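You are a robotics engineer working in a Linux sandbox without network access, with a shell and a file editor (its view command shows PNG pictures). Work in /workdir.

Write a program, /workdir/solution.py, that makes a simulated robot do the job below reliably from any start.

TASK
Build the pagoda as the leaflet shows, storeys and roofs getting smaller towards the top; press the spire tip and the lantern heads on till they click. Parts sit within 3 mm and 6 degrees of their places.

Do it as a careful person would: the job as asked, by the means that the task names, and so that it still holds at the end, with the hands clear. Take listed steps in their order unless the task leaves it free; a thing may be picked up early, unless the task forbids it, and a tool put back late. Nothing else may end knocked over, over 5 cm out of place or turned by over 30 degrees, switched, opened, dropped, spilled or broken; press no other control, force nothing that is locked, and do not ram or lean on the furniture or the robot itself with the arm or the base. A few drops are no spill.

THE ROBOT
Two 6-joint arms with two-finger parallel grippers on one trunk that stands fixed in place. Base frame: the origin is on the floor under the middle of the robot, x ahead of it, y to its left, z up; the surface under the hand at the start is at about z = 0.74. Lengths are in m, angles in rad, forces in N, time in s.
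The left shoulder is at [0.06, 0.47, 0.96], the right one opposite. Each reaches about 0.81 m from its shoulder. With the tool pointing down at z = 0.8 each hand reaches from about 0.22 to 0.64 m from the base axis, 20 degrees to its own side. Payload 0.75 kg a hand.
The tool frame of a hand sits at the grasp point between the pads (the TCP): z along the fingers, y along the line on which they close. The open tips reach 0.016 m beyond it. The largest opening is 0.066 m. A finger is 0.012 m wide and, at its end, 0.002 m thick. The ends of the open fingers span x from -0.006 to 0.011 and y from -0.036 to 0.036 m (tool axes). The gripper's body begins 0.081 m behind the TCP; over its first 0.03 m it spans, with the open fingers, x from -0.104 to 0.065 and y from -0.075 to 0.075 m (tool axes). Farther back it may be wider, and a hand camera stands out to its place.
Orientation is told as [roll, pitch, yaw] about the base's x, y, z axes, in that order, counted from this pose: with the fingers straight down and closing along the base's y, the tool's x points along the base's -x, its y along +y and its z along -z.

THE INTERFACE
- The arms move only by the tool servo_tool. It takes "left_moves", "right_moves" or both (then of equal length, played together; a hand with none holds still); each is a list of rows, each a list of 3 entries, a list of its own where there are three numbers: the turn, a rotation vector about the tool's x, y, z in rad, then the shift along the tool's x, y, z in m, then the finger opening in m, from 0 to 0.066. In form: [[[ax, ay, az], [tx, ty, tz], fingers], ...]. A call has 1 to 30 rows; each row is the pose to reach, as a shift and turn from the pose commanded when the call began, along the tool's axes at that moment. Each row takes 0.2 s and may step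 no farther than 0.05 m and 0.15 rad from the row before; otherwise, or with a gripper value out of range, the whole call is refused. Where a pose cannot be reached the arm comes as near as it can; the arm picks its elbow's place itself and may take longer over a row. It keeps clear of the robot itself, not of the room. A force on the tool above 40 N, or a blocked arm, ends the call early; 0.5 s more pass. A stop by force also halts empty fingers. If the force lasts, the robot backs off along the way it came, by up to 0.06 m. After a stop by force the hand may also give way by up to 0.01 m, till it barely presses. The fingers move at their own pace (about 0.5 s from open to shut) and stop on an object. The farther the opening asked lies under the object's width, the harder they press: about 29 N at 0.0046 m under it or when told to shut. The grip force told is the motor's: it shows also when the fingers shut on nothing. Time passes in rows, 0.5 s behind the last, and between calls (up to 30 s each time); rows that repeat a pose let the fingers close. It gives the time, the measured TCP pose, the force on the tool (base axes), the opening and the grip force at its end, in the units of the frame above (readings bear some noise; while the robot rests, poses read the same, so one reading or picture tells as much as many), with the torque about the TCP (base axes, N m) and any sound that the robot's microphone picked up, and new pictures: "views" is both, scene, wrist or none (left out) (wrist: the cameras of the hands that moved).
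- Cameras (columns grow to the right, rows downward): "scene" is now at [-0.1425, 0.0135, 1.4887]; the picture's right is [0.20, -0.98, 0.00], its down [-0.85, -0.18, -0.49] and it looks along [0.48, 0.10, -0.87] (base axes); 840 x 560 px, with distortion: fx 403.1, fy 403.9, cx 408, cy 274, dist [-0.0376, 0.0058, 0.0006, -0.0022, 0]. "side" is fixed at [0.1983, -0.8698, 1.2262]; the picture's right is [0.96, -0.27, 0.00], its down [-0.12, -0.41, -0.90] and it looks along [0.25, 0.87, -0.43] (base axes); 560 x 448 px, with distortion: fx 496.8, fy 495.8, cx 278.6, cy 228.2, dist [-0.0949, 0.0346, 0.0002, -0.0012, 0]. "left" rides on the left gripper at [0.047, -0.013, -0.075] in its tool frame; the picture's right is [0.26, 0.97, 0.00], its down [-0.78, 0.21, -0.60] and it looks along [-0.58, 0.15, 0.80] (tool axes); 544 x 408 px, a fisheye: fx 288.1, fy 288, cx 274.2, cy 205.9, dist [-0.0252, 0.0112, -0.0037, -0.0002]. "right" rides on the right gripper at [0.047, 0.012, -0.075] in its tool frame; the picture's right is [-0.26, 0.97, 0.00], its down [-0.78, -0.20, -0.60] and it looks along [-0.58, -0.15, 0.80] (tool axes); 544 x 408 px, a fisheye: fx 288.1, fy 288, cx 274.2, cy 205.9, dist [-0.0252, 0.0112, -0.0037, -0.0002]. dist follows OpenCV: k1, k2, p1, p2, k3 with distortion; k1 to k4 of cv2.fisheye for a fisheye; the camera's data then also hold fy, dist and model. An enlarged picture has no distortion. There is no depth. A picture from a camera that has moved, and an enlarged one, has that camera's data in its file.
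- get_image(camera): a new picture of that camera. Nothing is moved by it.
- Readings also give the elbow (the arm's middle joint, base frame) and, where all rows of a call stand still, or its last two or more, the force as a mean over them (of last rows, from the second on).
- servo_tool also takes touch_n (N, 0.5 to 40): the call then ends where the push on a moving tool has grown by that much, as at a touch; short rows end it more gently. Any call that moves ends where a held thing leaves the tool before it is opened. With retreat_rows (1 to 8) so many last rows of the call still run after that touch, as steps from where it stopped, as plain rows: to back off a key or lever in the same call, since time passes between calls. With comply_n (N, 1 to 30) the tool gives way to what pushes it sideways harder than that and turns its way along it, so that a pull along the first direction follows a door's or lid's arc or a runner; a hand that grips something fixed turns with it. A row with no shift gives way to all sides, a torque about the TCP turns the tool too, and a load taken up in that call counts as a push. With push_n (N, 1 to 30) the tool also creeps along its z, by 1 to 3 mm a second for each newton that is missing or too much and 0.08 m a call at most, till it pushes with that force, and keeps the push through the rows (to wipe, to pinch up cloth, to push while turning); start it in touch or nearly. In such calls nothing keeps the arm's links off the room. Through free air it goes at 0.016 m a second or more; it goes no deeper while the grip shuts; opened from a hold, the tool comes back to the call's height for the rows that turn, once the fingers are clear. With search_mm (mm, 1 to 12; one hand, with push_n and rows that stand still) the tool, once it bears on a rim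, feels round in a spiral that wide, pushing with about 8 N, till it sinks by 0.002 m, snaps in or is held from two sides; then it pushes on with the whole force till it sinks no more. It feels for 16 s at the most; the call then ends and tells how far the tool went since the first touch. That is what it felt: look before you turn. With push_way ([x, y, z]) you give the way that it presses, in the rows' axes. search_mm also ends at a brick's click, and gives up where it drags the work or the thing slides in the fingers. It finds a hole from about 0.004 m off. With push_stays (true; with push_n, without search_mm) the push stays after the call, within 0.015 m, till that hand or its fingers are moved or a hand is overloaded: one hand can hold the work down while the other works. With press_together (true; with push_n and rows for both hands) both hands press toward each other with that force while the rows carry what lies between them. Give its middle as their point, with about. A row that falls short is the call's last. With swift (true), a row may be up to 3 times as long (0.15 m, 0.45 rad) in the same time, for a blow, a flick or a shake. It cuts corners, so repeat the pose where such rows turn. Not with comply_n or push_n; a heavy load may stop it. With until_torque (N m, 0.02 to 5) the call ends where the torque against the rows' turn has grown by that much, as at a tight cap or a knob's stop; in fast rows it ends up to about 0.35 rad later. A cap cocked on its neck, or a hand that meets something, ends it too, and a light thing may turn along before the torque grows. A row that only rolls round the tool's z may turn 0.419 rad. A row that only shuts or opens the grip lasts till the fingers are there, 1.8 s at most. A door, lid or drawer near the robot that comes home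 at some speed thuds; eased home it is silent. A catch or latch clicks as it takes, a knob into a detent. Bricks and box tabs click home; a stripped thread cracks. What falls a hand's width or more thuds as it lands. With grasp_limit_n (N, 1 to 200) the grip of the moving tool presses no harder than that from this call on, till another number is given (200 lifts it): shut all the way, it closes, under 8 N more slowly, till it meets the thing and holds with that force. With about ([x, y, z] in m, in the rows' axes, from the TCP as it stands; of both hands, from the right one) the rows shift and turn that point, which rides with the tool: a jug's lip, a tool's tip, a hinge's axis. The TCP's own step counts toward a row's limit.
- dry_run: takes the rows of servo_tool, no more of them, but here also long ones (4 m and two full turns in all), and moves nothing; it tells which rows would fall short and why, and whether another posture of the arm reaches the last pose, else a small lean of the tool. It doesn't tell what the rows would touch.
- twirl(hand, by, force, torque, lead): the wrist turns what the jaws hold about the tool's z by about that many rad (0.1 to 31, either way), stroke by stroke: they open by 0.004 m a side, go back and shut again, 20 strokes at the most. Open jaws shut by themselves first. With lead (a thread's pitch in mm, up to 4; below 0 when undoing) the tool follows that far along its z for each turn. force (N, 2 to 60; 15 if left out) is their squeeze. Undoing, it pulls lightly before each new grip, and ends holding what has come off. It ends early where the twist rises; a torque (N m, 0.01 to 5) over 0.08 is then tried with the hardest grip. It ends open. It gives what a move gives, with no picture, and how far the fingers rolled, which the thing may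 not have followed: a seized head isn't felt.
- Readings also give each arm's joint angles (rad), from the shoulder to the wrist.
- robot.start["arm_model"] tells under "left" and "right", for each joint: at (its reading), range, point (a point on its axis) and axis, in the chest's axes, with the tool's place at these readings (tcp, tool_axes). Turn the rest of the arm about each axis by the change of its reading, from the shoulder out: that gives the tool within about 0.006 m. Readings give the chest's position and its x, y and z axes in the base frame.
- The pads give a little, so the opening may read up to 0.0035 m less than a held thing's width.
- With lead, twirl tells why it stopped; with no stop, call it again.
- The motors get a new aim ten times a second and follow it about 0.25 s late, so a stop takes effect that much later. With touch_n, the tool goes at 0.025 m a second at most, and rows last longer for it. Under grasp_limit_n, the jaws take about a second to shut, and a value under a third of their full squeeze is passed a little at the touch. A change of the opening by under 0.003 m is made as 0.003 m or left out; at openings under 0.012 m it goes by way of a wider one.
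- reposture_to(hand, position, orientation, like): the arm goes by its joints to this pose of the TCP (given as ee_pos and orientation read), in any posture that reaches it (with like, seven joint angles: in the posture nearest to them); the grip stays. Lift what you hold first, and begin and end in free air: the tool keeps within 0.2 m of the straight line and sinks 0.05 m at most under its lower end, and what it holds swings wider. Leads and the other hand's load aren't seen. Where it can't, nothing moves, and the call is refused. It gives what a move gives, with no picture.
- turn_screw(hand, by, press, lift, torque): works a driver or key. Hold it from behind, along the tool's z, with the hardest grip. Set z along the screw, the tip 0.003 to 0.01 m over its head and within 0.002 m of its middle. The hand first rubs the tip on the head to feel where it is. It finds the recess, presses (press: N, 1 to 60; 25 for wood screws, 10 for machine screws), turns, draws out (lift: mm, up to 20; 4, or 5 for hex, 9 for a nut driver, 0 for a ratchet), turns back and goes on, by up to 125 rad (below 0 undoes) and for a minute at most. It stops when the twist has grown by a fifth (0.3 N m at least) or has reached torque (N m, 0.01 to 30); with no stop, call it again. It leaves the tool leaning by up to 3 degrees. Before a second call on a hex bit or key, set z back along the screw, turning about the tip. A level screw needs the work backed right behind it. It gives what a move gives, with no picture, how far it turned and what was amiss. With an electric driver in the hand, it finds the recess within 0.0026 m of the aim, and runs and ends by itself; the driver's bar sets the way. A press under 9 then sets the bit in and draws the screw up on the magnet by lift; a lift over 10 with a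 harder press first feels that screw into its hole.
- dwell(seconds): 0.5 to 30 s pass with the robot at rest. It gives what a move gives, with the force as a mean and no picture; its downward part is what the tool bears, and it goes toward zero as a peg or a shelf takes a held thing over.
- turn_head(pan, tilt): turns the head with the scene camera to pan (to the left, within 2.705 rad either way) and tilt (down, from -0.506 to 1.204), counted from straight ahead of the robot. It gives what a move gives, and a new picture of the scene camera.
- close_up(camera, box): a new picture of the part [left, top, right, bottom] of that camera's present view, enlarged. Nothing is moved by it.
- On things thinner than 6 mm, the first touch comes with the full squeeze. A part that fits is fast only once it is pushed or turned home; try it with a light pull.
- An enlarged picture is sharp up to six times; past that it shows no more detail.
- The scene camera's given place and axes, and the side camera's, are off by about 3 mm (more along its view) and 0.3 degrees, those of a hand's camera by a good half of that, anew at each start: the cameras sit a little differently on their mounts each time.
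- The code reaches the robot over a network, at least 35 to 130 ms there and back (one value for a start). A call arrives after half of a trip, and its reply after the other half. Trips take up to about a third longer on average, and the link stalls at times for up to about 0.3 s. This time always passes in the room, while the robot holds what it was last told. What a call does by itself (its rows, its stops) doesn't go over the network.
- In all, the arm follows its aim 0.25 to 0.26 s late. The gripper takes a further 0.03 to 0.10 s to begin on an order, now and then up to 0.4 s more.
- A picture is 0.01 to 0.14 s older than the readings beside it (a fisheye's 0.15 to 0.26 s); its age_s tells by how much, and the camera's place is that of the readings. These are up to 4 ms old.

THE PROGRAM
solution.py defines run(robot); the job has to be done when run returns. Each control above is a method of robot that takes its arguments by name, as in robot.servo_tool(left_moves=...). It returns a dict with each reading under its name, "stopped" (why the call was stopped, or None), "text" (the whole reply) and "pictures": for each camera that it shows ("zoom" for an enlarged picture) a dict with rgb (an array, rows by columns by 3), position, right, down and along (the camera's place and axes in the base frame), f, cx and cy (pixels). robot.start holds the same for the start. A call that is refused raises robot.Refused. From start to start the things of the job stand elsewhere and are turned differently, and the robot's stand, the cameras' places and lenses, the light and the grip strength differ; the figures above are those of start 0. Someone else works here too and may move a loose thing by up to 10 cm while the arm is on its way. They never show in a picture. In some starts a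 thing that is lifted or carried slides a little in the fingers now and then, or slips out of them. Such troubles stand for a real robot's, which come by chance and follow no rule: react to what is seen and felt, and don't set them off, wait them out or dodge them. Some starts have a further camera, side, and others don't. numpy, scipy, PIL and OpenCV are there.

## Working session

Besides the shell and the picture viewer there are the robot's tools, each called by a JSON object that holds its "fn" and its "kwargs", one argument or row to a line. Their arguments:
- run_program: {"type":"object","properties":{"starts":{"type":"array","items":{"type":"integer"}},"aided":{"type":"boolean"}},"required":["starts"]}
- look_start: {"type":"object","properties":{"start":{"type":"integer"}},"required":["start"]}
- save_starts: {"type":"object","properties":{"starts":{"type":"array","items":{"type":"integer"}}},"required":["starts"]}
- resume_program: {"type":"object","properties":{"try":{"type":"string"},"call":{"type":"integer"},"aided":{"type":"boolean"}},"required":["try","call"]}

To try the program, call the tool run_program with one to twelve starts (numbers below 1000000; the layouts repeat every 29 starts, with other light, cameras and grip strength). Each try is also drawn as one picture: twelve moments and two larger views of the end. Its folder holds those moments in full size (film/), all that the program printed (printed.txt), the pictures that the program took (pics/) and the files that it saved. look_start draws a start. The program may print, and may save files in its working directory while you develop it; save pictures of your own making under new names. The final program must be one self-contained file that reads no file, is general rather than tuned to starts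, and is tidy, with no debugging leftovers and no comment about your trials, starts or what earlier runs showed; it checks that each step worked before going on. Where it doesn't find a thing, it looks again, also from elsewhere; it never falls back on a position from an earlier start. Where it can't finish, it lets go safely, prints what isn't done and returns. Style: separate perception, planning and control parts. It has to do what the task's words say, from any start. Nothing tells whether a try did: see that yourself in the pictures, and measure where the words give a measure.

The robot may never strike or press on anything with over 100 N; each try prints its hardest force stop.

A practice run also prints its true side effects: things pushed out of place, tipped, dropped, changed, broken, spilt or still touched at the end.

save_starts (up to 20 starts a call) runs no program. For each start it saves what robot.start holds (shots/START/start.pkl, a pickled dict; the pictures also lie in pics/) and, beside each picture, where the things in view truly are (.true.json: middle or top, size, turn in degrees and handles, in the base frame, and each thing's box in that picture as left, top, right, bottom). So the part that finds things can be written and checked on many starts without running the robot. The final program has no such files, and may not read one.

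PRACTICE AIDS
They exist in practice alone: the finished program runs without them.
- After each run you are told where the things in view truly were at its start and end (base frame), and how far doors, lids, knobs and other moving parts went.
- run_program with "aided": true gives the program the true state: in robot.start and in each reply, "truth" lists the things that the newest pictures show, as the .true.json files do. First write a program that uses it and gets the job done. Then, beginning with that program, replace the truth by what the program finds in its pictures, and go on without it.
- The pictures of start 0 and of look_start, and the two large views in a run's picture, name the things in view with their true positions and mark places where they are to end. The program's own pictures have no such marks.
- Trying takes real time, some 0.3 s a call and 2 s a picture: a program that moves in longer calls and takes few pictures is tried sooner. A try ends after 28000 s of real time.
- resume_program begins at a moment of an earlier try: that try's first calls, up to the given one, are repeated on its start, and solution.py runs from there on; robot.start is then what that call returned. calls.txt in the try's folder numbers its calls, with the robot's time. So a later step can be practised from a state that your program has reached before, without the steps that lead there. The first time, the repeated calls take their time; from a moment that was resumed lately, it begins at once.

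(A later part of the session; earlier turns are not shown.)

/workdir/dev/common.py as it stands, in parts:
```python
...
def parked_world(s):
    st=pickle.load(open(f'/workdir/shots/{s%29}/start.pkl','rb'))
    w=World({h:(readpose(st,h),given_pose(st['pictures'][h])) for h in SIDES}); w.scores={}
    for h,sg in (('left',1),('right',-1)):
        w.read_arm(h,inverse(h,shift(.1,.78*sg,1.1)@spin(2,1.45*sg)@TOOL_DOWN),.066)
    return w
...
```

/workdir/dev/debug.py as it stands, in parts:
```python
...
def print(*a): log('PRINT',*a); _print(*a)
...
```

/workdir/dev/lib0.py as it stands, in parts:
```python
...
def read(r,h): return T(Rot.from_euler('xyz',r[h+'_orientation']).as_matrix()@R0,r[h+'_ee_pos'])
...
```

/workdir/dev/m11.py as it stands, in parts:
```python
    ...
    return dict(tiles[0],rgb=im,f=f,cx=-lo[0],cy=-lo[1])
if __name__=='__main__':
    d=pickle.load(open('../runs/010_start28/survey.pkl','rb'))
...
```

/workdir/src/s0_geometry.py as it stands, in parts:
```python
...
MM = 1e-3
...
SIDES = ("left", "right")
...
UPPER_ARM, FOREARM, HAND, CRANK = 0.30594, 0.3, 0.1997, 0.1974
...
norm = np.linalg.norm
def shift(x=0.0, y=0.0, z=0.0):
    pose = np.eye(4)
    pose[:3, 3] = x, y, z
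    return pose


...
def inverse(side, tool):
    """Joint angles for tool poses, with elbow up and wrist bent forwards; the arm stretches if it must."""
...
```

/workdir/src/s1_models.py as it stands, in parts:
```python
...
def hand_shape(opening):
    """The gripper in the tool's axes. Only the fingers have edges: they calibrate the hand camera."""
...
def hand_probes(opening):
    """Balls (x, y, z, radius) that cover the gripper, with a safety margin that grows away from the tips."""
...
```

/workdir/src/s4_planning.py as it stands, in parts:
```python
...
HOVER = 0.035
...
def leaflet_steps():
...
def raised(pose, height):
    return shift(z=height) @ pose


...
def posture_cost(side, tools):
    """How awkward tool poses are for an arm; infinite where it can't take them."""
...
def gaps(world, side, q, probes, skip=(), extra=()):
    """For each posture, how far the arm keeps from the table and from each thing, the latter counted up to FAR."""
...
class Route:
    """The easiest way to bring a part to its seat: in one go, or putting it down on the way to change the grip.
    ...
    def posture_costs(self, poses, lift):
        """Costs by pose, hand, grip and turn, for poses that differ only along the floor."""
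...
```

```bash
cd /workdir; cat src/s2_perception.py
```

```text
# ======================================================================================================
# Perception
# ======================================================================================================

TABLE = 0.74
# Hues as (log red/green, log green/blue) against the base's stone platform, with their tolerances.
HUES = {"stone": (0, -0.01, 0.07, 0.06), "grass": (-0.11, 0.29, 0.07, 0.09), "tray": (0.04, 0.10, 0.06, 0.05),
        "slate": (-0.04, -0.10, 0.08, 0.09), "red": (1.0, 0.55, 0.28, 0.35), "gold": (0.18, 0.8, 0.17, 0.3),
        "paper": (0, -0.05, 0.08, 0.08), "wood": (0.175, 0.172, 0.06, 0.06)}


def given_pose(picture):
    u, _, v = np.linalg.svd(np.stack([picture["right"], picture["down"], picture["along"]], 1))
    pose = shift(*picture["position"])
    pose[:3, :3] = u @ v
    return pose


def mosaic(tiles):
    """Joins enlarged pictures of one camera into one picture."""
    f = np.mean([tile["f"] for tile in tiles])
    starts = np.array([[-tile["cx"], -tile["cy"]] for tile in tiles]) * [[f / tile["f"]] for tile in tiles]
    ends = starts + [np.array(tile["rgb"].shape[1::-1]) * f / tile["f"] for tile in tiles]
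    origin, size = starts.min(0), tuple(int(n) for n in ends.max(0) - starts.min(0))
    total, weight = np.zeros(size[::-1] + (3,), np.float32), np.zeros(size[::-1], np.float32)
    for tile, start in zip(tiles, starts):
        warp = np.c_[np.eye(2) * f / tile["f"], start - origin]
        fade = np.outer(*[np.minimum(np.arange(n), np.arange(n)[::-1]) for n in tile["rgb"].shape[:2]])
        total += cv2.warpAffine((tile["rgb"] * fade[..., None]).astype(np.float32), warp, size)
        weight += cv2.warpAffine(fade.astype(np.float32), warp, size)
    return dict(tiles[0], rgb=total / (weight[..., None] + 1e-3), f=f, fy=f, cx=-origin[0], cy=-origin[1])


def lookup(image, pixels):
    pixels = pixels.astype(np.float32)
    return cv2.remap(image, pixels[..., 0], pixels[..., 1], cv2.INTER_LINEAR, borderMode=cv2.BORDER_REPLICATE)


class View:
    """A picture with its lens. All poses that meet a view are given in its camera's axes."""

    def __init__(self, camera, picture):
        self.camera, self.rgb = camera, picture["rgb"].astype(np.float32)
        self.focal = np.array([picture["f"], picture.get("fy", picture["f"])])
        self.middle = np.array([picture["cx"], picture["cy"]])
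        self.dist, self.fisheye = picture.get("dist"), picture.get("model") == "fisheye"
        self.size = np.array(self.rgb.shape[1::-1])
        self.image = cv2.GaussianBlur(np.sqrt(self.rgb + 10), (0, 0), 0.7)
        self.glare = (cv2.GaussianBlur(self.rgb.min(2), (0, 0), 2) > 240).astype(np.uint8)
        self._grain = {}

    def pixels(self, points):
        flat, depth, k = points[..., :2], np.maximum(points[..., 2:], 1e-4), self.dist
        if self.fisheye:
            off = norm(flat, axis=-1, keepdims=True) + 1e-12
            angle = np.arctan2(off, depth)
            flat = flat / off * angle * np.polyval([k[3], k[2], k[1], k[0], 1], angle ** 2)
        else:
            flat = flat / depth
            if k is not None:
                r2, skew = (flat ** 2).sum(-1, keepdims=True), np.array([k[3], k[2]])
                flat = flat * (np.polyval([k[4], k[1], k[0], 1], r2) + 2 * (flat @ skew)[..., None]) + r2 * skew
        return self.middle + self.focal * flat

    def shows(self, points, border=5):
        pixels = self.pixels(points)
        return ((pixels > border) & (pixels < self.size - border)).all(-1) & (
            points[..., 2] > 0.55 * norm(points, axis=-1))

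    def grain(self, blur):
        """Edge direction as a doubled angle, scaled by how distinct the edge is, and blurred."""
        level = int(np.clip(round(np.log2(blur + 1e-9)), 0, 4))
        if not self._grain:
            gx, gy = cv2.Sobel(self.image, -1, 1, 0) / 8, cv2.Sobel(self.image, -1, 0, 1) / 8
            xx, yy, xy = ((a * b) @ np.ones(3, np.float32) for a, b in ((gx, gx), (gy, gy), (gx, gy)))
            self._grain[0] = np.dstack([xx - yy, 2 * xy]) / (xx + yy + 0.15 ** 2)[..., None]
        if level not in self._grain:
            self._grain[level] = cv2.GaussianBlur(self._grain[0], (0, 0), 0.7 * 2 ** level)
        return self._grain[level]

    def hues(self):
        return -np.diff(np.log(cv2.GaussianBlur(self.rgb, (0, 0), 1.0) + 4), axis=2)


class Outline:
    """The visible edge samples of a shape at a pose: their pixels, normals, and motion per step of the pose."""

    def __init__(self, view, shape, pose, screens):
        eye = invert(pose)[:3, 3]
        points, tangents = shape.outline(eye)
        keep = ~shape.hides(eye, points)
        self.total = keep.sum()
        seen = apply(pose, points)
        keep &= view.shows(seen) & (lookup(view.glare, view.pixels(seen)[None])[0] == 0)
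        for other, other_pose, grow in screens:
            there = invert(other_pose) @ pose
            keep[keep] = ~other.hides(spot(there, eye), apply(there, points[keep]), grow)
        keep &= norm(np.cross(seen, tangents @ pose[:3, :3].T), axis=1) > 0.15 * norm(seen, axis=1)
        self.points, seen = points[keep], seen[keep]
        self.pixels = view.pixels(seen)
        slide = np.stack([view.pixels(seen + pose[:3, k] * 1e-5) - self.pixels for k in range(3)], -1) / 1e-5
        self.motion = np.concatenate([slide, np.cross(self.points[:, None], slide)], -1)
        along = np.einsum("nij,nj->ni", slide, tangents[keep])
        self.normals = along[:, ::-1] * [-1, 1] / norm(along, axis=1, keepdims=True)
        self.scale = view.focal[0] / norm(seen, axis=1)

    def __len__(self):
        return len(self.points)

    def support(self, view, pixels, blur):
        """How well edges of the picture run through these places of the samples, from -1 to 1."""
        x, y = self.normals.T
        return (lookup(view.grain(blur), pixels) * np.c_[x * x - y * y, 2 * x * y].astype(np.float32)).sum(-1)

    def nearby_edges(self, view, reach):
        """Offsets along the normals and strengths of the four strongest edges near each sample."""
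        steps = np.arange(-reach - 1.5, reach + 1.6, 0.5)
        across = self.pixels[:, None] + steps[:, None] * self.normals[:, None]
        sideways = self.normals[:, None, ::-1] * [-1, 1]
        profile = sum(lookup(view.image, across + k * sideways) for k in (-2, -1, 0, 1, 2)) / 5
        slope = norm(profile[:, 4:] - profile[:, :-4], axis=2) / 2
        before, here, after = slope[:, :-2], slope[:, 1:-1], slope[:, 2:]
        strength = np.where((here > before) & (here >= after), here, 0)
        offset = steps[3:-3] + 0.25 * (before - after) / np.minimum(before - 2 * here + after, -1e-6)
        best = np.argsort(-strength, 1)[:, :4]
        return np.take_along_axis(offset, best, 1), np.take_along_axis(strength, best, 1)


@dataclass
class Match:
    pose: np.ndarray
    information: np.ndarray
    support: float
    visible: float
    count: int
    surprise: float


def guesses(view, shape, pose, cov, screens, keep, count=1500):
    """The most promising poses near a pose, each with its support and its accuracy in pixels."""
    outline = Outline(view, shape, pose, screens)
    if len(outline) < 10:
        return []
    draws = np.random.default_rng(0).standard_normal((count, 6)) * np.linspace(0, 1, count)[:, None] ** 0.15
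    steps = 1.3 * draws @ np.linalg.cholesky(cov + 1e-14 * np.eye(6)).T
    moved = (steps @ outline.motion.reshape(-1, 6).T).reshape(count, -1, 2)
    across = (moved * outline.normals).sum(-1)
    blur = max(1.0, 0.13 * across.std())
    scores = outline.support(view, outline.pixels + moved, blur).mean(1) - 0.002 * (draws ** 2).sum(1)
    found = []
    while len(found) < keep and scores.max() > -1:
        best = scores.argmax()
        found.append((scores[best], pose @ twist(steps[best]), blur))
        scores[((across - across[best]) ** 2).mean(1) < (2 * blur) ** 2] = -1
    return found


def refine(view, shape, pose, prior, cov, screens, blur):
    """Pulls the shape's edges onto those of the picture, from coarse to fine."""
    stiffness = np.linalg.inv(cov + 1e-14 * np.eye(6))
    for width in (2 * blur + 1, 1.2 * blur + 0.5, 0.6 * blur + 0.5, 0.2 * blur + 0.7, 0.7):
        outline = Outline(view, shape, pose, screens)
        if len(outline) < 10:
            return None
        width = np.maximum(width, 0.1 * MM * outline.scale)
        offset, strength = outline.nearby_edges(view, np.ceil(2.5 * width.max()))
        slope = np.einsum("ni,nij->nj", outline.normals, outline.motion)
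        error, step = untwist(invert(prior) @ pose), np.zeros(6)
        for _ in range(4):
            miss = offset - (slope @ step)[:, None]
            belief = strength ** 2 / (strength ** 2 + 0.06) * np.exp(-(miss / width[:, None]) ** 2 / 2)
            weight = belief / (belief.sum(1, keepdims=True) + 0.15) / (2 * width[:, None]) ** 2
            information = slope.T @ (slope * weight.sum(1, keepdims=True))
            step += np.linalg.solve(information + stiffness,
                                    slope.T @ (weight * miss).sum(1) - stiffness @ (error + step))
        pose = pose @ twist(step)
    support = outline.support(view, (outline.pixels + outline.motion @ step)[None], 1).mean()
    return Match(pose, information, support, len(outline) / outline.total, len(outline),
                 (error + step) @ stiffness @ (error + step))


def best_match(view, shape, prior, cov, screens, tries=4):
    matches = [refine(view, shape, pose, prior, cov, screens, blur)
               for _, pose, blur in guesses(view, shape, prior, cov, screens, tries)]
    return max(filter(None, matches), key=lambda match: match.support - 0.004 * match.surprise, default=None)


class Belief:
    """A Kalman filter over a tree of poses: arms, cameras and things, each given relative to its parent.

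    The six states of an arm are the errors of its joint readings; all other nodes have a small step as state.
    """

    def __init__(self):
        self.parent, self.local, self.slot = {}, {}, {}
        self.readings, self.offsets = {}, {}
        self.cov = np.zeros((0, 0))

    def put(self, name, parent, local, cov):
        """Sets a node anew, independent of all others."""
        if name not in self.slot:
            self.slot[name] = slice(len(self.cov), len(self.cov) + 6)
            self.cov = np.pad(self.cov, (0, 6))
        self.parent[name], self.local[name], slot = parent, local, self.slot[name]
        self.cov[slot], self.cov[:, slot] = 0, 0
        self.cov[slot, slot] = cov

    def saved(self):
        return dict(self.local), {side: offsets.copy() for side, offsets in self.offsets.items()}, self.cov.copy()

    def restore(self, saved):
        self.local, self.offsets, self.cov = saved

    def read_joints(self, side, q):
        self.readings[side] = q
        self.local[f"{side} arm"] = forward(side, q + self.offsets.setdefault(side, np.zeros(6)))

    def pose(self, name):
        return np.eye(4) if name is None else self.pose(self.parent[name]) @ self.local[name]

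    def _jacobian(self, name):
        if name is None:
            return np.zeros((6, len(self.cov)))
        jacobian = adjoint(invert(self.local[name])) @ self._jacobian(self.parent[name])
        jacobian[:, self.slot[name]] = np.eye(6)
        if name.endswith(" arm"):
            side = name.split()[0]
            jacobian[:, self.slot[name]] = np.kron(np.eye(2), self.local[name][:3, :3].T) @ arm_jacobian(
                side, self.readings[side] + self.offsets[side])
        return jacobian

    def relative(self, origin, name):
        """The pose of one node in the axes of another, and how it depends on the states."""
        pose = invert(self.pose(origin)) @ self.pose(name)
        return pose, self._jacobian(name) - adjoint(invert(pose)) @ self._jacobian(origin)

    def uncertainty(self, origin, name):
        jacobian = self.relative(origin, name)[1]
        return jacobian @ self.cov @ jacobian.T

    def loosen(self, name, cov):
        self.cov[self.slot[name], self.slot[name]] += cov

    def fade(self, name, share, cov):
        """Lets a node return towards the identity, and its covariance towards cov."""
        self.local[name] = twist(share * untwist(self.local[name]))
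        self.cov[self.slot[name]] *= share
        self.cov[:, self.slot[name]] *= share
        self.loosen(name, (1 - share ** 2) * cov)

    def attach(self, name, parent):
        """Hands a node over to another parent without moving it."""
        self.local[name], jacobian = self.relative(parent, name)
        self.parent[name] = parent
        self.cov[self.slot[name]] = jacobian @ self.cov
        self.cov[:, self.slot[name]] = self.cov @ jacobian.T

    def absorb(self, jacobian, prior_cov, step, information):
        """Takes in a look at one relative pose, which moved it by step and added that information."""
        gain = self.cov @ jacobian.T @ np.linalg.inv(prior_cov)
        learnt = prior_cov - np.linalg.inv(np.linalg.inv(prior_cov) + information)
        self.cov -= gain @ learnt @ gain.T
        self.cov = (self.cov + self.cov.T) / 2
        change = gain @ step
        for name, slot in self.slot.items():
            if name.endswith(" arm"):
                side = name.split()[0]
                self.offsets[side] += change[slot]
                self.read_joints(side, self.readings[side])
            else:
                self.local[name] = self.local[name] @ twist(change[slot])

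    def constrain(self, origin, name, pose, cov):
        """Takes in that a node is at this pose relative to another, within cov."""
        now, jacobian = self.relative(origin, name)
        prior_cov = jacobian @ self.cov @ jacobian.T + 1e-12 * np.eye(6)
        step = prior_cov @ np.linalg.solve(prior_cov + cov, untwist(invert(now) @ pose))
        self.absorb(jacobian, prior_cov, step, np.linalg.inv(cov))


def likeness(hues, colours, leeway):
    """For each pixel, how much it looks like one of these materials."""
    return np.max([np.exp(-(((hues - HUES[name][:2]) / HUES[name][2:] / leeway) ** 2).sum(-1) / 2)
                   for name in colours], 0)
```

```bash
cd /workdir; cat dev/debug.py dev/ed.py dev/common.py dev/lk.py
```

```text
# ---------------- dev hooks ----------------
import pickle, time, os, traceback, copy
np.seterr(all='ignore'); np.set_printoptions(precision=2,suppress=True,linewidth=200)
LOG=open('log.txt','w'); T0=time.time(); N=[0]; LOOK=[0]; TRUTH=[None]; CALLS=[]; MATCH={}; NOBS=[0]
def log(*a):
    LOG.write(f'[{N[0]:4d} {time.time()-T0:5.0f}] '+' '.join(str(x) for x in a)+'\n'); LOG.flush()
_print=print
def print(*a): log('PRINT',*a); _print(*a)
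def wrap(cls,name):
    def deco(f):
        old=getattr(cls,name); setattr(cls,name,lambda self,*a,**k:f(old,self,*a,**k))
    return deco
TN={'pagoda base':'base','stone stairs':'stairs','spire':'spire','spire ring':'ring'}
for i,o in enumerate('first second third fourth fifth'.split()): TN[o+' storey']=f'storey {i+1}'; TN[o+' roof']=f'roof {i+1}'
@wrap(Rig,'call')
def _(old,s,control,**k):
    N[0]+=1; t=time.time(); r=old(s,control,**k)
    if r.get('truth'): TRUTH[0]=r['truth']
    if control in('servo_tool','reposture_to'):
        side=k.get('hand') or ('left' if 'left_moves' in k else 'right')
        CALLS.append(dict(n=N[0],side=side,rows=len(k.get(side+'_moves',[])),q=s.world.belief.readings[side].copy(),F=r[side+'_ft_force'],Fm=r.get(side+'_mean force'),w=r[side+'_grip_width'],t=r['time'],dt=time.time()-t))
        s.reply=r
    extra=[l for l in r['text'].split('\n') if not l.startswith(('time','left_','right_','chest','head pan','left joints','right joints','truth')) and len(l)<400 and control in('servo_tool','reposture_to') and l.strip()]
    if r['stopped'] or extra: log('REPLY',r['stopped'],extra)
    return r
@wrap(Arm,'send')
def _(old,s,*a,**k):
    try: old(s,*a,**k)
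    finally: CALLS[-1].update(aim=s.aim.copy(),back=s.backwards.copy())
@wrap(Arm,'set_aim')
def _(old,s,*a,**k):
    try: old(s,*a,**k)
    finally: CALLS[-1].update(aim=s.aim.copy(),back=s.backwards.copy())
def overlay(w,view,scale):
    im=cv2.resize(view.rgb.clip(0,255).astype(np.uint8),None,fx=scale,fy=scale,interpolation=cv2.INTER_CUBIC)
    for n in sorted(w.things):
        for p in (w.outline(view,n).pixels+.5)*scale-.5: cv2.circle(im,tuple(int(x*16) for x in p),14,(0,255,255) if MATCH.get(n) else (255,0,255),-1,cv2.LINE_AA,4)
    return im
@wrap(World,'observe')
def _(old,s,view,name,*a,**k):
    NOBS[0]+=1
    before=s.belief.relative(view.camera,name)[0]; m=old(s,view,name,*a,**k); MATCH[name]=m
    if m: m.moved=norm(spot(m.pose,kind_of(name).shape.centre)-spot(before,kind_of(name).shape.centre))*1e3
    return m
def snapshot(w): return copy.deepcopy((w.belief.__dict__,w.things,w.table,w.opening,w.last_seen_from))
@wrap(World,'update')
def _(old,s,view,*a,**k):
    MATCH.clear(); NOBS[0]=0; LOOK[0]+=1; pre=snapshot(s); t=time.process_time(); r=old(s,view,*a,**k)
    log(f'  look{LOOK[0]} {view.camera} f{view.focal[0]:.0f} {time.process_time()-t:.1f}s x{NOBS[0]//max(1,len(MATCH))}:',', '.join(f'{n} {m.support:.2f}/{m.count}/{m.moved:.1f}/s{m.surprise:.0f}' if m else n+' NO' for n,m in MATCH.items()),'MISSING' if r[1] else '',r[1] or '')
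    v=copy.copy(view); v._grain={}; v.image=v.glare=None; v.rgb=cv2.imencode('.png',view.rgb.clip(0,255).round().astype(np.uint8))[1]
    pickle.dump(dict(view=v.__dict__,pre=pre,post=snapshot(s),truth=TRUTH[0],n=N[0],args=(a,k)),open(f'look{LOOK[0]}.pkl','wb'))
    return r
def truth_error(w,name):
    c=spot(w.pose(name),kind_of(name).shape.centre); ts=[t for t in TRUTH[0] or () if TN.get(t['name'])==(name if not name.startswith('ring') else 'ring')]
    if not ts: return None
    t=min(ts,key=lambda t:norm(c-t['centre'])); M=w.pose(name); f=kind_of(name).folds
    return short(np.r_[(c-t['centre'])*1e3,0 if f==ROUND else (np.degrees(np.arctan2(M[1,0],M[0,0]))-t['yaw']+180/f)%(360/f)-180/f]),t['tilt']
def desc(h):
    T=h.pose@h.grip; return f'{h.side} {(T[:3,3]*1e3).round()} lean{np.degrees(np.arccos(np.clip(-T[2,2],-1,1))):.0f} o{h.opening*1e3:.0f} q{inverse(h.side,T)}'
def dump_state(s):
    pickle.dump((snapshot(s.world),{h:(a.aim,a.grip,a.lags,a.backwards) for h,a in s.arms.items()},{c:dict(v.__dict__,rgb=None,image=None,glare=None,_grain={}) for c,v in s.rig.views.items()},(s.failures,s.rig.clicked,s.waiting,s.checked,s.tried)),open(f'state{N[0]}.pkl','wb'))
@wrap(Builder,'press_home')
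def _(old,s,step):
    log('PRESS',step.part); dump_state(s); old(s,step)
@wrap(Builder,'search')
def _(old,s,step):
    log('SEARCH',step.part); dump_state(s); old(s,step)
@wrap(Builder,'judge')
def _(old,s,step):
    log('  seat',step.part,short(untwist(invert(seat_pose(s.world,step))@s.world.pose(step.part))[:3]*1e3),'tilt %.1f'%np.degrees(np.arccos(min(1,s.world.pose(step.part)[2,2]))),'truth err',truth_error(s.world,step.part))
    old(s,step)
for nm in ('pick','put_down','mount'):
    def f(old,s,x,hold,nm=nm):
        name=getattr(x,'part',x); log(nm.upper(),name,desc(hold)); dump_state(s)
        old(s,x,hold)
    wrap(Builder,nm)(f)
U=np.array([1e3]*3+[1/DEG]*3)
def short(v,d=1): return '['+' '.join(f'{x:.{d}f}' for x in v)+']'
@wrap(Arm,'approach')
def _(old,s,goal,point,*a):
    tr=[]; st=s.step
    def step(*a): st(*a); tr.append(s.error(goal,point)*U)
    s.step=step
    try: old(s,goal,point,*a)
    finally: del s.step; log('  approach up',*[short(t[:3]) for t in tr if abs(t[2])<4.5],'n',len(tr),'tilt',short(tr[-1][3:]) if tr else '')
@wrap(Arm,'lower')
def _(old,s,goal,point,*a,**k):
    tr=[]; st=s.set_aim
    def step(*a): st(*a); tr.append(short(s.error(goal,point)[:3]*1e3)+str(round(s.rig.reply[s.side+'_ft_force'][2])))
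    s.set_aim=step
    try: h=old(s,goal,point,*a,**k)
    finally: del s.set_aim; log('  lower',*tr,'tilt',short((s.error(goal,point)*U)[3:]))
    return h
@wrap(World,'grasp')
def _(old,s,side,name,grip):
    g=s.pose(name)@grip; T=s.pose(side+' hand'); log('  grasp w%.1f'%((s.opening[side]-kind_of(name).width)*1e3),short(untwist(invert(g@shift(*PINCH))@T@shift(*PINCH))*U)); old(s,side,name,grip)
@wrap(Arm,'press')
def _(old,s,goal,point):
    tr=[]; st=s.send
    def send(*a,**k): st(*a,**k); tr.append(short(-s.error(goal,point)[:3]*1e3)+str(round(s.force))+'*'*(s.rig.task in s.rig.clicked))
    s.send=send
    try: old(s,goal,point)
    finally: del s.send; log('  press w%.1f'%(s.world.opening[s.side]*1e3),*tr)
@wrap(Builder,'survey')
def _(old,s,*a,**k):
    t=time.process_time(); old(s,*a,**k); log('SURVEY missing',[n for n in EVERYTHING if n not in s.world.things],f'{time.process_time()-t:.0f}s')
RECOVERS=[0]
@wrap(Builder,'recover')
def _(old,s,*a,**k):
    RECOVERS[0]+=1; log('RECOVER'); dump_state(s)
    if RECOVERS[0]>MAX_RECOVER: raise SystemError('too many recoveries')
    old(s,*a,**k)
def restore(b,path):
    snap,arms,views,*more=pickle.load(open(path,'rb')); w=b.world
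    if more: b.failures,b.rig.clicked,b.waiting,b.checked,b.tried=(*more[0],set())[:5]
    w.belief.__dict__,w.things,w.table,op,w.last_seen_from=snap
    b.rig.take(b.rig.robot.start)
    for h,a in b.arms.items(): a.aim,a.grip,a.lags,a.backwards=arms[h]
    for c,d in views.items(): v=View.__new__(View); v.__dict__=d; v.glare=np.zeros((4,4),np.uint8); b.rig.views[c]=v
def run(robot):
    try:
        if RESUME: robot.start['pictures']=pickle.load(open('/workdir/shots/0/start.pkl','rb'))['pictures']
        b=Builder(robot)
        if RESUME: restore(b,RESUME); b.begin=lambda:None; N[0]=int(RESUME.split('state')[-1][:-4])
        if SKIP: b.steps=[x for x in b.steps if not x.part.startswith(SKIP)]
        if STOP_AT: b.steps=b.steps[:[s.part for s in b.steps].index(STOP_AT)+1]
        globals().get('SETUP',lambda b:0)(b)
        b.build(); b.finish()
    except BaseException: print(traceback.format_exc()[-900:])
    pickle.dump(CALLS,open('calls.pkl','wb')); print(f'calls {N[0]} looks {LOOK[0]} real {time.time()-T0:.0f}s cpu {time.process_time():.0f}s')
def sub(f,a,b):
    f='/workdir/'+f; s=open(f).read(); assert s.count(a)==1,(f,a,s.count(a)); open(f,'w').write(s.replace(a,b))
def between(f,a,b,new):
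    f='/workdir/'+f; s=open(f).read(); assert s.count(a)==1,(f,a,s.count(a)); i=s.index(a); j=s.index(b,i+1) if b else len(s); open(f,'w').write(s[:i]+new+s[j:])
S0,S1,S2,S3,S4,S5,S6='src/s0_geometry.py src/s1_models.py src/s2_perception.py src/s3_world.py src/s4_planning.py src/s5_control.py src/s6_job.py'.split(); DBG='dev/debug.py'
import pickle,sys,time,glob,os
for f in sorted(glob.glob('/workdir/src/s[0-9]_*.py')): exec(compile(open(f).read(),f,'exec'))
np.set_printoptions(precision=3,suppress=True,linewidth=180)
def readpose(r,h):
    M=shift(*r[h+'_ee_pos']); M[:3,:3]=Rotation.from_euler('xyz',r[h+'_orientation']).as_matrix(); return M@TOOL_DOWN
def parked_world(s):
    st=pickle.load(open(f'/workdir/shots/{s%29}/start.pkl','rb'))
    w=World({h:(readpose(st,h),given_pose(st['pictures'][h])) for h in SIDES}); w.scores={}
    for h,sg in (('left',1),('right',-1)):
        w.read_arm(h,inverse(h,shift(.1,.78*sg,1.1)@spin(2,1.45*sg)@TOOL_DOWN),.066)
    return w
def overlay(w,view,names=None,scale=1,label=True,gamma=1):
    im=cv2.resize((255*(view.rgb.clip(0,255)/255)**gamma).astype(np.uint8),None,fx=scale,fy=scale,interpolation=cv2.INTER_CUBIC)
    for n in (names or sorted(w.things)):
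        sh=kind_of(n).shape; M=w.belief.relative(view.camera,n)[0]
        o=Outline(view,sh,M,w.screens(view,spot(M,sh.centre),sh.radius,[n]))
        for p in (o.pixels+.5)*scale-.5: cv2.circle(im,tuple(int(x*16) for x in p),14,(0,255,255),-1,cv2.LINE_AA,4)
        if label and len(o): cv2.putText(im,n,tuple(int(x*scale) for x in o.pixels.min(0)),0,.5,(255,255,255),1,cv2.LINE_AA)
    return im
def load_survey(s):
    d=pickle.load(open(f'../runs/010_start{s}/survey.pkl','rb')); w=parked_world(s)
    w.belief.__dict__,w.things=pickle.load(open(f'w{s}.pkl','rb'))
    return d,w,View('scene',mosaic(d['tiles']))
def crop(w,v,name=None,point=None,half=50,scale=4,names=None,dots=True):
    p=v.pixels(spot(w.belief.relative(v.camera,name)[0],kind_of(name).shape.centre) if point is None else spot(invert(w.pose(v.camera)),np.array(point)))
    x,y=(p-half).astype(int); A=np.array([[scale,0,-scale*x+(scale-1)/2],[0,scale,-scale*y+(scale-1)/2]],float)
    im=cv2.warpAffine(v.rgb.clip(0,255).astype(np.uint8),A,(2*half*scale,)*2,flags=cv2.INTER_CUBIC)
    for n in (names or ([name] if name else sorted(w.things))) if dots else ():
        sh=kind_of(n).shape; M=w.belief.relative(v.camera,n)[0]
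        o=Outline(v,sh,M,w.screens(v,spot(M,sh.centre),sh.radius,[n]))
        for q in o.pixels@A[:,:2]+A[:,2]: cv2.circle(im,tuple(int(x*16) for x in q),20,(0,255,255),-1,cv2.LINE_AA,4)
    return im
def save(ims,cols,name='x'):
    h=max(i.shape[0] for i in ims); wd=max(i.shape[1] for i in ims)
    ims=[np.pad(i,((0,h-i.shape[0]),(0,wd-i.shape[1]),(0,0))) for i in ims]; ims+=[ims[0]*0]*(-len(ims)%cols)
    cv2.imwrite(f'/workdir/pics/{name}.png',np.vstack([np.hstack(ims[i:i+cols]) for i in range(0,len(ims),cols)])[:,:,::-1])
TN={'pagoda base':'base','stone stairs':'stairs','spire':'spire','spire ring':'ring'}
for i,o in enumerate('first second third fourth fifth'.split()): TN[o+' storey']=f'storey {i+1}'; TN[o+' roof']=f'roof {i+1}'
def errors(w,truth):
    out={}
    for t in truth:
        n=TN.get(t['name'])
        if n is None: continue
        c=[m for m in w.things if m==n or (n=='ring' and m.startswith('ring'))]
        if not c: continue
        e=[(spot(w.pose(m),kind_of(m).shape.centre)-t['centre'])*1e3 for m in c]; k=int(np.argmin(norm(e,axis=1))); M=w.pose(c[k]); f=kind_of(c[k]).folds
        out[c[k]]=np.r_[e[k],0 if f==ROUND else (np.degrees(np.arctan2(M[1,0],M[0,0]))-t['yaw']+180/f)%(360/f)-180/f]
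    return out
def load_look(run,k,when='post'):
    d=pickle.load(open(glob.glob(f'/workdir/runs/{run}*')[0]+f'/look{k}.pkl','rb'))
    w=parked_world(0); w.belief.__dict__,w.things,w.table,op,w.last_seen_from=d[when]
    for h in SIDES: w.opening[h]=op[h]; w.hands[h]=hand_shape(op[h])
    v=View.__new__(View); v.__dict__=d['view']; v.rgb=cv2.imdecode(v.rgb,1).astype(np.float32); v.image=cv2.GaussianBlur(np.sqrt(v.rgb+10),(0,0),.7)
    v.glare=(cv2.GaussianBlur(v.rgb.min(2),(0,0),2)>240).astype(np.uint8)
    return w,v,d
# lk.py run cols look[:name[:half[:dots]]] ...
exec(open('/workdir/dev/common.py').read())
ims=[]
for a in sys.argv[3:]:
    p=a.split(':'); w,v,d=load_look(sys.argv[1],int(p[0]))
    if len(p)>1 and p[1]:
        half=int(p[2]) if len(p)>2 else 68; im=crop(w,v,p[1].replace('_',' '),half=half,scale=max(1,round(272/half)),names=sorted(w.things),dots=len(p)<4)
    else: im=overlay(w,v,label=False,names=['base'] if len(p)>3 else None) if len(p)<4 else v.rgb.astype(np.uint8)
    cv2.putText(im,p[0],(5,20),0,.7,(255,255,0),2); ims.append(im)
save(ims,int(sys.argv[2]))
```

```bash
cd /workdir; cat > dev/ng.py <<'E'
# ng.py run state part : why no grip
exec(open('/workdir/dev/common.py').read())
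def load_state(run,n):
    snap,arms,views,more=pickle.load(open(glob.glob(f'/workdir/runs/{run}')[0]+f'/state{n}.pkl','rb'))
    w=parked_world(0); w.belief.__dict__,w.things,w.table,op,w.last_seen_from=snap
    for h in SIDES: w.opening[h]=op[h]; w.hands[h]=hand_shape(op[h])
    return w
if __name__=='__main__':
    w=load_state(sys.argv[1],sys.argv[2]); name=sys.argv[3].replace('_',' ')
    step=[s for s in leaflet_steps() if s.part==name][0]
    t=time.time(); r=Route(w,step); print('cost',r.cost,r.legs,time.time()-t)
    P=w.pose(name); print(name,P[:3,3],np.degrees(np.arctan2(P[1,0],P[0,0])),'base',w.pose('base')[:3,3])
    for n in sorted(w.things):
        d=norm(w.pose(n)[:2,3]-P[:2,3])
        if d<.15: print('  near',n,d.round(3),w.pose(n)[:3,3],np.degrees(np.arctan2(w.pose(n)[1,0],w.pose(n)[0,0])).round())
    for st in (0,1):
        pose=r.poses[st]; lift=r.lifts.get(st,HOVER); pc=r.posture_costs(pose[None],lift)[0]
        print('state',st,'final',r.costs[st].min(1),'posture',pc.min((1,2)))
        names=['table']+[n for n in w.things if n!=name]+['self','body']
        for hand,side in enumerate(SIDES):
            idx=np.argsort(pc[hand].ravel())[:6]
            for i in idx:
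                c=pc[hand].ravel()[i]
                if not np.isfinite(c): break
                T=pose@r.local.reshape(-1,4,4)[i]
                out=[]
                for o in (11,6):
                    g=gaps(w,side,inverse(side,T[None]),hand_probes(min(r.kind.width+o*MM,.066)),[name],[(r.kind.shape,pose)])[0]
                    out.append({n:round(x*1e3,1) for n,x in zip(names,g) if x<.004})
                print('   ',side,round(float(c),1),'lean',np.degrees(np.arccos(-T[2,2])).round(),inverse(side,T).round(2),out)
E
python dev/ng.py 023_start3 543 storey_4; python dev/ng.py 023_start5 648 storey_5; python dev/ng.py 023_start8 343 storey_1
```

```text
cost inf [] 0.337108850479126
storey 4 [ 0.564 -0.037  0.746] 89.84386657725268 base [0.398 0.115 0.741]
  near head 2 0.133 [0.471 0.058 0.779] 115.0
  near parts tray 0.135 [ 0.459 -0.122  0.74 ] -0.0
  near post 2 0.134 [0.471 0.059 0.748] 115.0
  near ring 3 0.121 [ 0.491 -0.133  0.746] 7.0
  near storey 4 0.0 [ 0.564 -0.037  0.746] 90.0
  near storey 5 0.136 [ 0.674 -0.117  0.74 ] 54.0
state 0 final [0.174 3.327] posture [0.174 3.327]
    left 0.2 lean 0.0 [-0.78  0.45  1.44 -0.    1.24 -0.95] [{}, {'self': np.float64(2.9)}]
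    left 0.2 lean 0.0 [-0.79  0.46  1.44 -0.    1.24  0.61] [{}, {'self': np.float64(2.9)}]
    left 0.3 lean 0.0 [-0.79  0.44  1.47 -0.    1.23  2.18] [{}, {'self': np.float64(2.9)}]
    left 0.3 lean 15.0 [-0.69  0.58  1.27 -0.2   1.47 -0.82] [{}, {'self': np.float64(2.9)}]
    left 0.4 lean 15.0 [-0.89  0.36  1.62  0.26  1.04  1.96] [{}, {'self': np.float64(2.9)}]
    left 0.4 lean 15.0 [-0.85  0.62  1.18  0.13  1.56  0.53] [{}, {'self': np.float64(2.9)}]
    right 3.3 lean 60.0 [0.87 0.93 0.94 1.13 0.82 1.64] [{}, {'self': np.float64(2.9)}]
    right 4.1 lean 45.0 [0.91 1.01 0.65 0.66 1.01 2.08] [{}, {'self': np.float64(2.9)}]
    right 5.2 lean 75.0 [0.84 0.97 1.06 1.61 0.86 1.19] [{}, {'self': np.float64(2.9)}]
    right 6.0 lean 60.0 [ 0.87  0.94  0.92  1.11  0.83 -1.47] [{}, {'self': np.float64(2.9)}]
    right 10.0 lean 75.0 [ 0.84  0.96  1.05  1.59  0.86 -1.92] [{}, {'self': np.float64(2.9)}]
state 1 final [inf inf] posture [inf inf]
cost inf [] 0.31590867042541504
storey 5 [ 0.695 -0.197  0.74 ] 68.38046658217357 base [0.459 0.106 0.741]
  near storey 5 0.0 [ 0.695 -0.197  0.74 ] 68.0
state 0 final [0.636 3.588] posture [0.636 3.588]
    left 0.6 lean 15.0 [-0.63  0.64  1.02 -0.21  1.33 -2.13] [{}, {'self': np.float64(2.9)}]
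    left 0.7 lean 16.0 [-0.78  0.62  1.05  0.2   1.28 -0.78] [{}, {'self': np.float64(2.9)}]
    left 0.7 lean 15.0 [-0.64  0.66  0.99 -0.21  1.35  1.  ] [{}, {'self': np.float64(2.9)}]
    left 0.7 lean 16.0 [-0.79  0.6   1.09  0.2   1.26  2.35] [{}, {'self': np.float64(2.9)}]
    left 0.9 lean 30.0 [-0.55  0.55  1.25 -0.49  1.11 -1.91] [{}, {'self': np.float64(2.9)}]
    left 1.0 lean 31.0 [-0.86  0.49  1.37  0.48  0.97  2.11] [{}, {'self': np.float64(2.9)}]
    right 3.6 lean 60.0 [0.75 0.93 0.83 1.03 0.79 1.82] [{}, {'self': np.float64(2.9)}]
    right 5.3 lean 75.0 [0.73 0.93 1.   1.57 0.77 1.3 ] [{}, {'self': np.float64(2.9)}]
    right 6.4 lean 60.0 [ 0.76  0.94  0.79  1.    0.8  -1.28] [{}, {'self': np.float64(2.9)}]
    right 7.9 lean 90.0 [0.72 1.02 1.02 1.98 0.92 0.95] [{'roof 4': np.float64(0.2)}, {'roof 4': np.float64(0.2), 'self': np.float64(2.9)}]
    right 10.2 lean 75.0 [ 0.73  0.93  0.98  1.55  0.77 -1.81] [{}, {'self': np.float64(2.9)}]
    right 16.1 lean 90.0 [ 0.72  1.    1.03  1.97  0.91 -2.18] [{}, {'self': np.float64(2.9)}]
state 1 final [inf inf] posture [inf inf]
cost inf [] 0.34372806549072266
storey 1 [ 0.606 -0.064  0.74 ] 57.1131809384669 base [0.374 0.269 0.741]
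  near storey 1 0.0 [ 0.606 -0.064  0.74 ] 57.0
  near storey 5 0.136 [0.512 0.035 0.746] 5.0
state 0 final [0.252   inf] posture [0.252   inf]
    left 0.3 lean 0.0 [-0.52  0.44  1.91 -0.    0.79 -0.62] [{}, {'self': np.float64(2.9)}]
    left 0.3 lean 0.0 [-0.54  0.44  1.91 -0.    0.78  0.93] [{}, {'self': np.float64(2.9)}]
    left 0.3 lean 15.0 [-0.45  0.57  1.71 -0.15  1.09 -0.47] [{}, {'self': np.float64(2.9)}]
    left 0.3 lean 15.0 [-0.64  0.54  1.76  0.22  1.03  0.7 ] [{}, {'self': np.float64(2.9)}]
    left 0.4 lean 0.0 [-0.52  0.43  1.93 -0.    0.78 -2.19] [{}, {'self': np.float64(2.9)}]
    left 0.6 lean 15.0 [-0.4   0.39  2.06 -0.41  0.61 -1.74] [{}, {'self': np.float64(2.9)}]
state 1 final [inf inf] posture [inf inf]
```

```bash
cd /workdir; cat > dev/ng2.py <<'E'
__name__='x'
exec(open('/workdir/dev/ng.py').read())
w=load_state('023_start3',543); name='storey 4'
print(w.pose(name)); step=[s for s in leaflet_steps() if s.part==name][0]; r=Route(w,step)
pose=r.poses[1]; T=(pose@r.local).reshape(-1,4,4); T=T[T[:,2,2]<.1]
for t in T[::1]:
    q=inverse('right',t); c=posture_cost('right',t)
    if q[2]-CRANK>.2: print(t[:3,2].round(2),q.round(2),c, posture_cost('right',t@shift(z=-.035)), posture_cost('right',raised(t,.035)))
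E
python dev/ng2.py | head -40; grep -n "storey 4" runs/023_start3/log.txt | grep -v "look[0-9]* " | cut -c1-250 | head -20;  grep -n "storey 5" runs/023_start5/log.txt | grep -v "look[0-9]* " | cut -c1-250 | head;  grep -n "storey 1" runs/023_start8/log.txt | grep -v "look[0-9]* " | cut -c1-250 | head
```

```text
[[ 0.003 -1.     0.     0.564]
 [ 1.     0.003 -0.002 -0.037]
 [ 0.002  0.     1.     0.746]
 [ 0.     0.     0.     1.   ]]
[0. 1. 0.] [ 0.42  1.46  0.72  1.82  1.23 -2.22] inf inf inf
[ 1. -0. -0.] [ 0.97  1.35  0.98 -2.    1.15  2.42] inf inf inf
[ 0.    0.97 -0.26] [ 0.43  1.3   0.86  1.59  1.07 -2.11] inf inf inf
[ 0.97 -0.   -0.26] [ 0.96  1.2   1.08 -1.77  0.94  2.27] inf inf inf
[ 0.    0.87 -0.5 ] [ 0.47  1.2   0.88  1.26  0.95 -1.85] inf inf inf
[ 0.87 -0.   -0.5 ] [ 0.93  1.11  1.07 -1.41  0.78  1.94] inf 6.205005065941181 inf
[ 0.    0.71 -0.71] [ 0.52  1.18  0.76  0.86  0.95 -1.48] inf inf inf
[ 0.71 -0.   -0.71] [ 0.88  1.1   0.94 -0.9   0.77  1.45] inf 3.310908888597692 inf
[ 0.5   0.   -0.87] [ 0.82  1.19  0.64 -0.45  0.99  1.01] inf inf inf
[ 0.5   0.   -0.87] [ 0.83  1.16  0.69 -0.47  0.96 -2.1 ] inf inf inf
[ 0.    0.5  -0.87] [0.57 1.27 0.48 0.48 1.13 2.  ] inf inf inf
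[ 0.71 -0.   -0.71] [ 0.89  1.09  0.97 -0.92  0.76 -1.66] inf 2.0425969913801048 2.0685931100026402
[ 0.    0.71 -0.71] [0.51 1.18 0.79 0.87 0.94 1.63] inf inf inf
[ 0.87 -0.   -0.5 ] [ 0.93  1.12  1.08 -1.42  0.78 -1.18] inf inf inf
[ 0.    0.87 -0.5 ] [0.46 1.21 0.88 1.27 0.95 1.27] inf inf inf
[ 0.97 -0.   -0.26] [ 0.96  1.22  1.07 -1.78  0.95 -0.86] inf inf inf
[ 0.    0.97 -0.26] [0.43 1.31 0.85 1.59 1.07 1.03] inf inf inf
[ 1. -0. -0.] [ 0.97  1.37  0.96 -2.    1.15 -0.72] inf inf inf
[0. 1. 0.] [0.42 1.49 0.69 1.82 1.23 0.92] inf inf inf
199:[ 543   930] PRINT Trouble: no grip brings the storey 4 to its seat.
203:[ 553   943] PRINT Trouble: no grip brings the storey 4 to its seat.
207:[ 561   950] PRINT Trouble: no grip brings the storey 4 to its seat.
211:[ 569   957] PRINT Trouble: no grip brings the storey 4 to its seat.
215:[ 577   964] PRINT Trouble: no grip brings the storey 4 to its seat.
219:[ 585   971] PRINT Trouble: no grip brings the storey 4 to its seat.
223:[ 593   978] PRINT Trouble: no grip brings the storey 4 to its seat.
227:[ 601   984] PRINT Trouble: no grip brings the storey 4 to its seat.
234:[ 617   998] PRINT Not done: storey 4, roof 4, storey 5, roof 5, spire, ring 1, ring 2, ring 3, tip.
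239:[ 648  1076] PRINT Trouble: no grip brings the storey 5 to its seat.
243:[ 658  1088] PRINT Trouble: no grip brings the storey 5 to its seat.
247:[ 666  1095] PRINT Trouble: no grip brings the storey 5 to its seat.
251:[ 674  1102] PRINT Trouble: no grip brings the storey 5 to its seat.
255:[ 682  1108] PRINT Trouble: no grip brings the storey 5 to its seat.
259:[ 690  1115] PRINT Trouble: no grip brings the storey 5 to its seat.
263:[ 698  1122] PRINT Trouble: no grip brings the storey 5 to its seat.
267:[ 706  1129] PRINT Trouble: no grip brings the storey 5 to its seat.
274:[ 722  1142] PRINT Not done: storey 5, roof 5, spire, ring 1, ring 2, ring 3, tip.
135:[ 343   702] PRINT Trouble: no grip brings the storey 1 to its seat.
139:[ 351   709] PRINT Trouble: no grip brings the storey 1 to its seat.
143:[ 359   716] PRINT Trouble: no grip brings the storey 1 to its seat.
147:[ 367   722] PRINT Trouble: no grip brings the storey 1 to its seat.
151:[ 375   729] PRINT Trouble: no grip brings the storey 1 to its seat.
```

```bash
cd /workdir; python - <<'E'
import pickle,json,glob
st=pickle.load(open('shots/0/start.pkl','rb'))
am=st['arm_model']
for h in ('left','right'):
    print(h, am[h].keys() if isinstance(am[h],dict) else len(am[h]))
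    for k,j in (am[h].items() if isinstance(am[h],dict) else enumerate(am[h])): print('  ',k,j)
print(glob.glob('shots/0/*'),glob.glob('shots/0/pics/*'))
t=json.load(open('shots/0/pics/000_scene.true.json')); print(t[:3] if isinstance(t,list) else t)
E
```

```text
left dict_keys(['at', 'range', 'point', 'axis', 'slides', 'tcp', 'tool_axes'])
   at [1.09118, 0.52063, 0.0, 0.86481, 0.00052, 1.78181, 1.08315]
   range [[-3.05433, 3.05433], [-1.81514, 1.22173], [0.0, 0.0], [0.03491, 3.10669], [-3.05433, 3.05433], [-1.8326, 2.19911], [-3.05433, 3.05433]]
   point [[0.06, 0.47, -0.048], [0.06, 0.47, 0.0], [0.06, 0.47, 0.0], [0.1527, 0.2918, 0.2306], [0.2434, 0.1174, 0.2675], [0.2888, 0.0302, 0.2859], [0.2875, 0.0325, 0.1812]]
   axis [[0.0, 0.0, -1.0], [0.8872, 0.4614, 0.0], [0.0, 0.0, 0.0], [0.8872, 0.4614, 0.0], [-0.4535, 0.872, -0.1843], [0.8872, 0.4614, -0.0005], [0.0123, -0.0224, 0.9997]]
   slides [False, False, False, False, False, False, False]
   tcp [0.2864, 0.0347, 0.0863]
   tool_axes [[-0.9999, 0.0073, 0.0116], [0.0076, 0.9997, 0.0223], [-0.0115, 0.0224, -0.9997]]
right dict_keys(['at', 'range', 'point', 'axis', 'slides', 'tcp', 'tool_axes'])
   at [0.41836, -0.18186, 0.0, 1.85005, -0.00087, 1.494, 0.41486]
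   range [[-3.05433, 3.05433], [-1.81514, 1.22173], [0.0, 0.0], [0.03491, 3.10669], [-3.05433, 3.05433], [-1.8326, 2.19911], [-3.05433, 3.05433]]
   point [[0.06, -0.47, -0.0481], [0.06, -0.47, 0.0], [0.06, -0.47, 0.0], [0.0639, -0.4683, 0.3058], [0.2458, -0.3874, 0.2864], [0.3368, -0.347, 0.2767], [0.3348, -0.3479, 0.1719]]
   axis [[0.0, 0.0, 1.0], [-0.4062, 0.9138, 0.0], [0.0, 0.0, 0.0], [-0.4062, 0.9138, 0.0], [0.9095, 0.4043, -0.0972], [-0.4063, 0.9138, -0.0009], [-0.0184, -0.0092, -0.9998]]
   slides [False, False, False, False, False, False, False]
   tcp [0.3332, -0.3488, 0.077]
   tool_axes [[-0.9998, -0.0025, 0.0177], [-0.0027, 1.0, -0.0092], [-0.0176, -0.0092, -0.9998]]
['shots/0/start.pkl', 'shots/0/pics'] ['shots/0/pics/000_scene.png', 'shots/0/pics/000_left.json', 'shots/0/pics/000_left.png', 'shots/0/pics/000_side.true.json', 'shots/0/pics/000_scene.json', 'shots/0/pics/000_scene.true.json', 'shots/0/pics/000_right.true.json', 'shots/0/pics/000_right.png', 'shots/0/pics/000_left.true.json', 'shots/0/pics/000_side.json', 'shots/0/pics/000_right.json', 'shots/0/pics/000_side.png']
{'time_s': 0.0, 'things': [{'name': 'pagoda base', 'centre': [0.401, 0.021, 0.76], 'size': [0.17, 0.18, 0.04], 'yaw': 69.0, 'tilt': 0, 'foot_top_z': [0.74, 0.78], 'box': [404, 181, 509, 272]}, {'name': 'stone stairs', 'centre': [0.33, -0.15, 0.761], 'size': [0.032, 0.024, 0.031], 'yaw': -90.0, 'tilt': 0, 'foot_top_z': [0.746, 0.777], 'box': [523, 251, 542, 271]}, {'name': 'first storey', 'centre': [0.55, -0.32, 0.758], 'size': [0.056, 0.056, 0.024], 'yaw': -90.0, 'tilt': 0, 'foot_top_z': [0.746, 0.77], 'box': [596, 181, 625, 210]}, {'name': 'first roof', 'centre': [0.581, 0.22, 0.762], 'size': [0.112, 0.112, 0.032], 'yaw': 17.0, 'tilt': 0, 'foot_top_z': [0.746, 0.778], 'box': [366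, 132, 413, 169]}, {'name': 'second storey', 'centre': [0.475, -0.15, 0.758], 'size': [0.051, 0.051, 0.024], 'yaw': -90.0, 'tilt': 0, 'foot_top_z': [0.746, 0.77], 'box': [523, 194, 549, 222]}, {'name': 'second roof', 'centre': [0.418, 0.208, 0.762], 'size': [0.102, 0.102, 0.032], 'yaw': -90.0, 'tilt': 0, 'foot_top_z': [0.746, 0.778], 'box': [350, 181, 404, 222]}, {'name': 'third storey', 'centre': [0.597, -0.413, 0.752], 'size': [0.046, 0.046, 0.024], 'yaw': -47.0, 'tilt': 0, 'foot_top_z': [0.74, 0.764], 'box': [631, 175, 663, 202]}, {'name': 'third roof', 'centre': [0.595, 0.362, 0.762], 'size': [0.092, 0.092, 0.032], 'yaw': -2.0, 'tilt': 0, 'foot_top_z': [0.746, 0.778], 'box': [313, 123, 358, 154]}, {'name': 'fourth storey', 'centre': [0.543, -0.207, 0.758], 'size': [0.041, 0.041, 0.024], 'yaw': -92.0, 'tilt': 0, 'foot_top_z': [0.746, 0.77], 'box': [551, 178, 573, 202]}, {'name': 'fourth roof', 'centre': [0.331, 0.44, 0.757], 'size': [0.082, 0.082, 0.032], 'yaw': -36.0, 'tilt': 3, 'foot_top_z': [0.738, 0.776], 'box': [244, 196, 293, 237]}, {'name': 'fifth storey', 'centre': [0.695, -0.262, 0.752], 'size': [0.036, 0.036, 0.024], 'yaw': -74.0, 'tilt': 0, 'foot_top_z': [0.74, 0.764], 'box': [573, 141, 595, 159]}, {'name': 'fifth roof', 'centre': [0.452, 0.385, 0.765], 'size': [0.072, 0.072, 0.038], 'yaw': -65.0, 'tilt': 0, 'foot_top_z': [0.746, 0.783], 'box': [292, 164, 326, 193]}, {'name': 'spire', 'centre': [0.475, -0.325, 0.777], 'size': [0.008, 0.008, 0.062], 'yaw': -90.0, 'tilt': 0, 'foot_top_z': [0.746, 0.808], 'box': [612, 206, 625, 223]}, {'name': 'spire ring', 'centre': [0.302, -0.193, 0.752], 'size': [0.023, 0.023, 0.012], 'yaw': 103.0, 'tilt': 0, 'foot_top_z': [0.746, 0.758], 'box': [545, 272, 558, 285]}, {'name': 'spire ring', 'centre': [0.461, -0.403, 0.746],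 'size': [0.023, 0.023, 0.012], 'yaw': -48.0, 'tilt': 0, 'foot_top_z': [0.74, 0.752], 'box': [640, 230, 653, 241]}, {'name': 'spire ring', 'centre': [0.425, -0.257, 0.752], 'size': [0.023, 0.023, 0.012], 'yaw': 98.0, 'tilt': 0, 'foot_top_z': [0.746, 0.758], 'box': [576, 230, 589, 242]}]}
```

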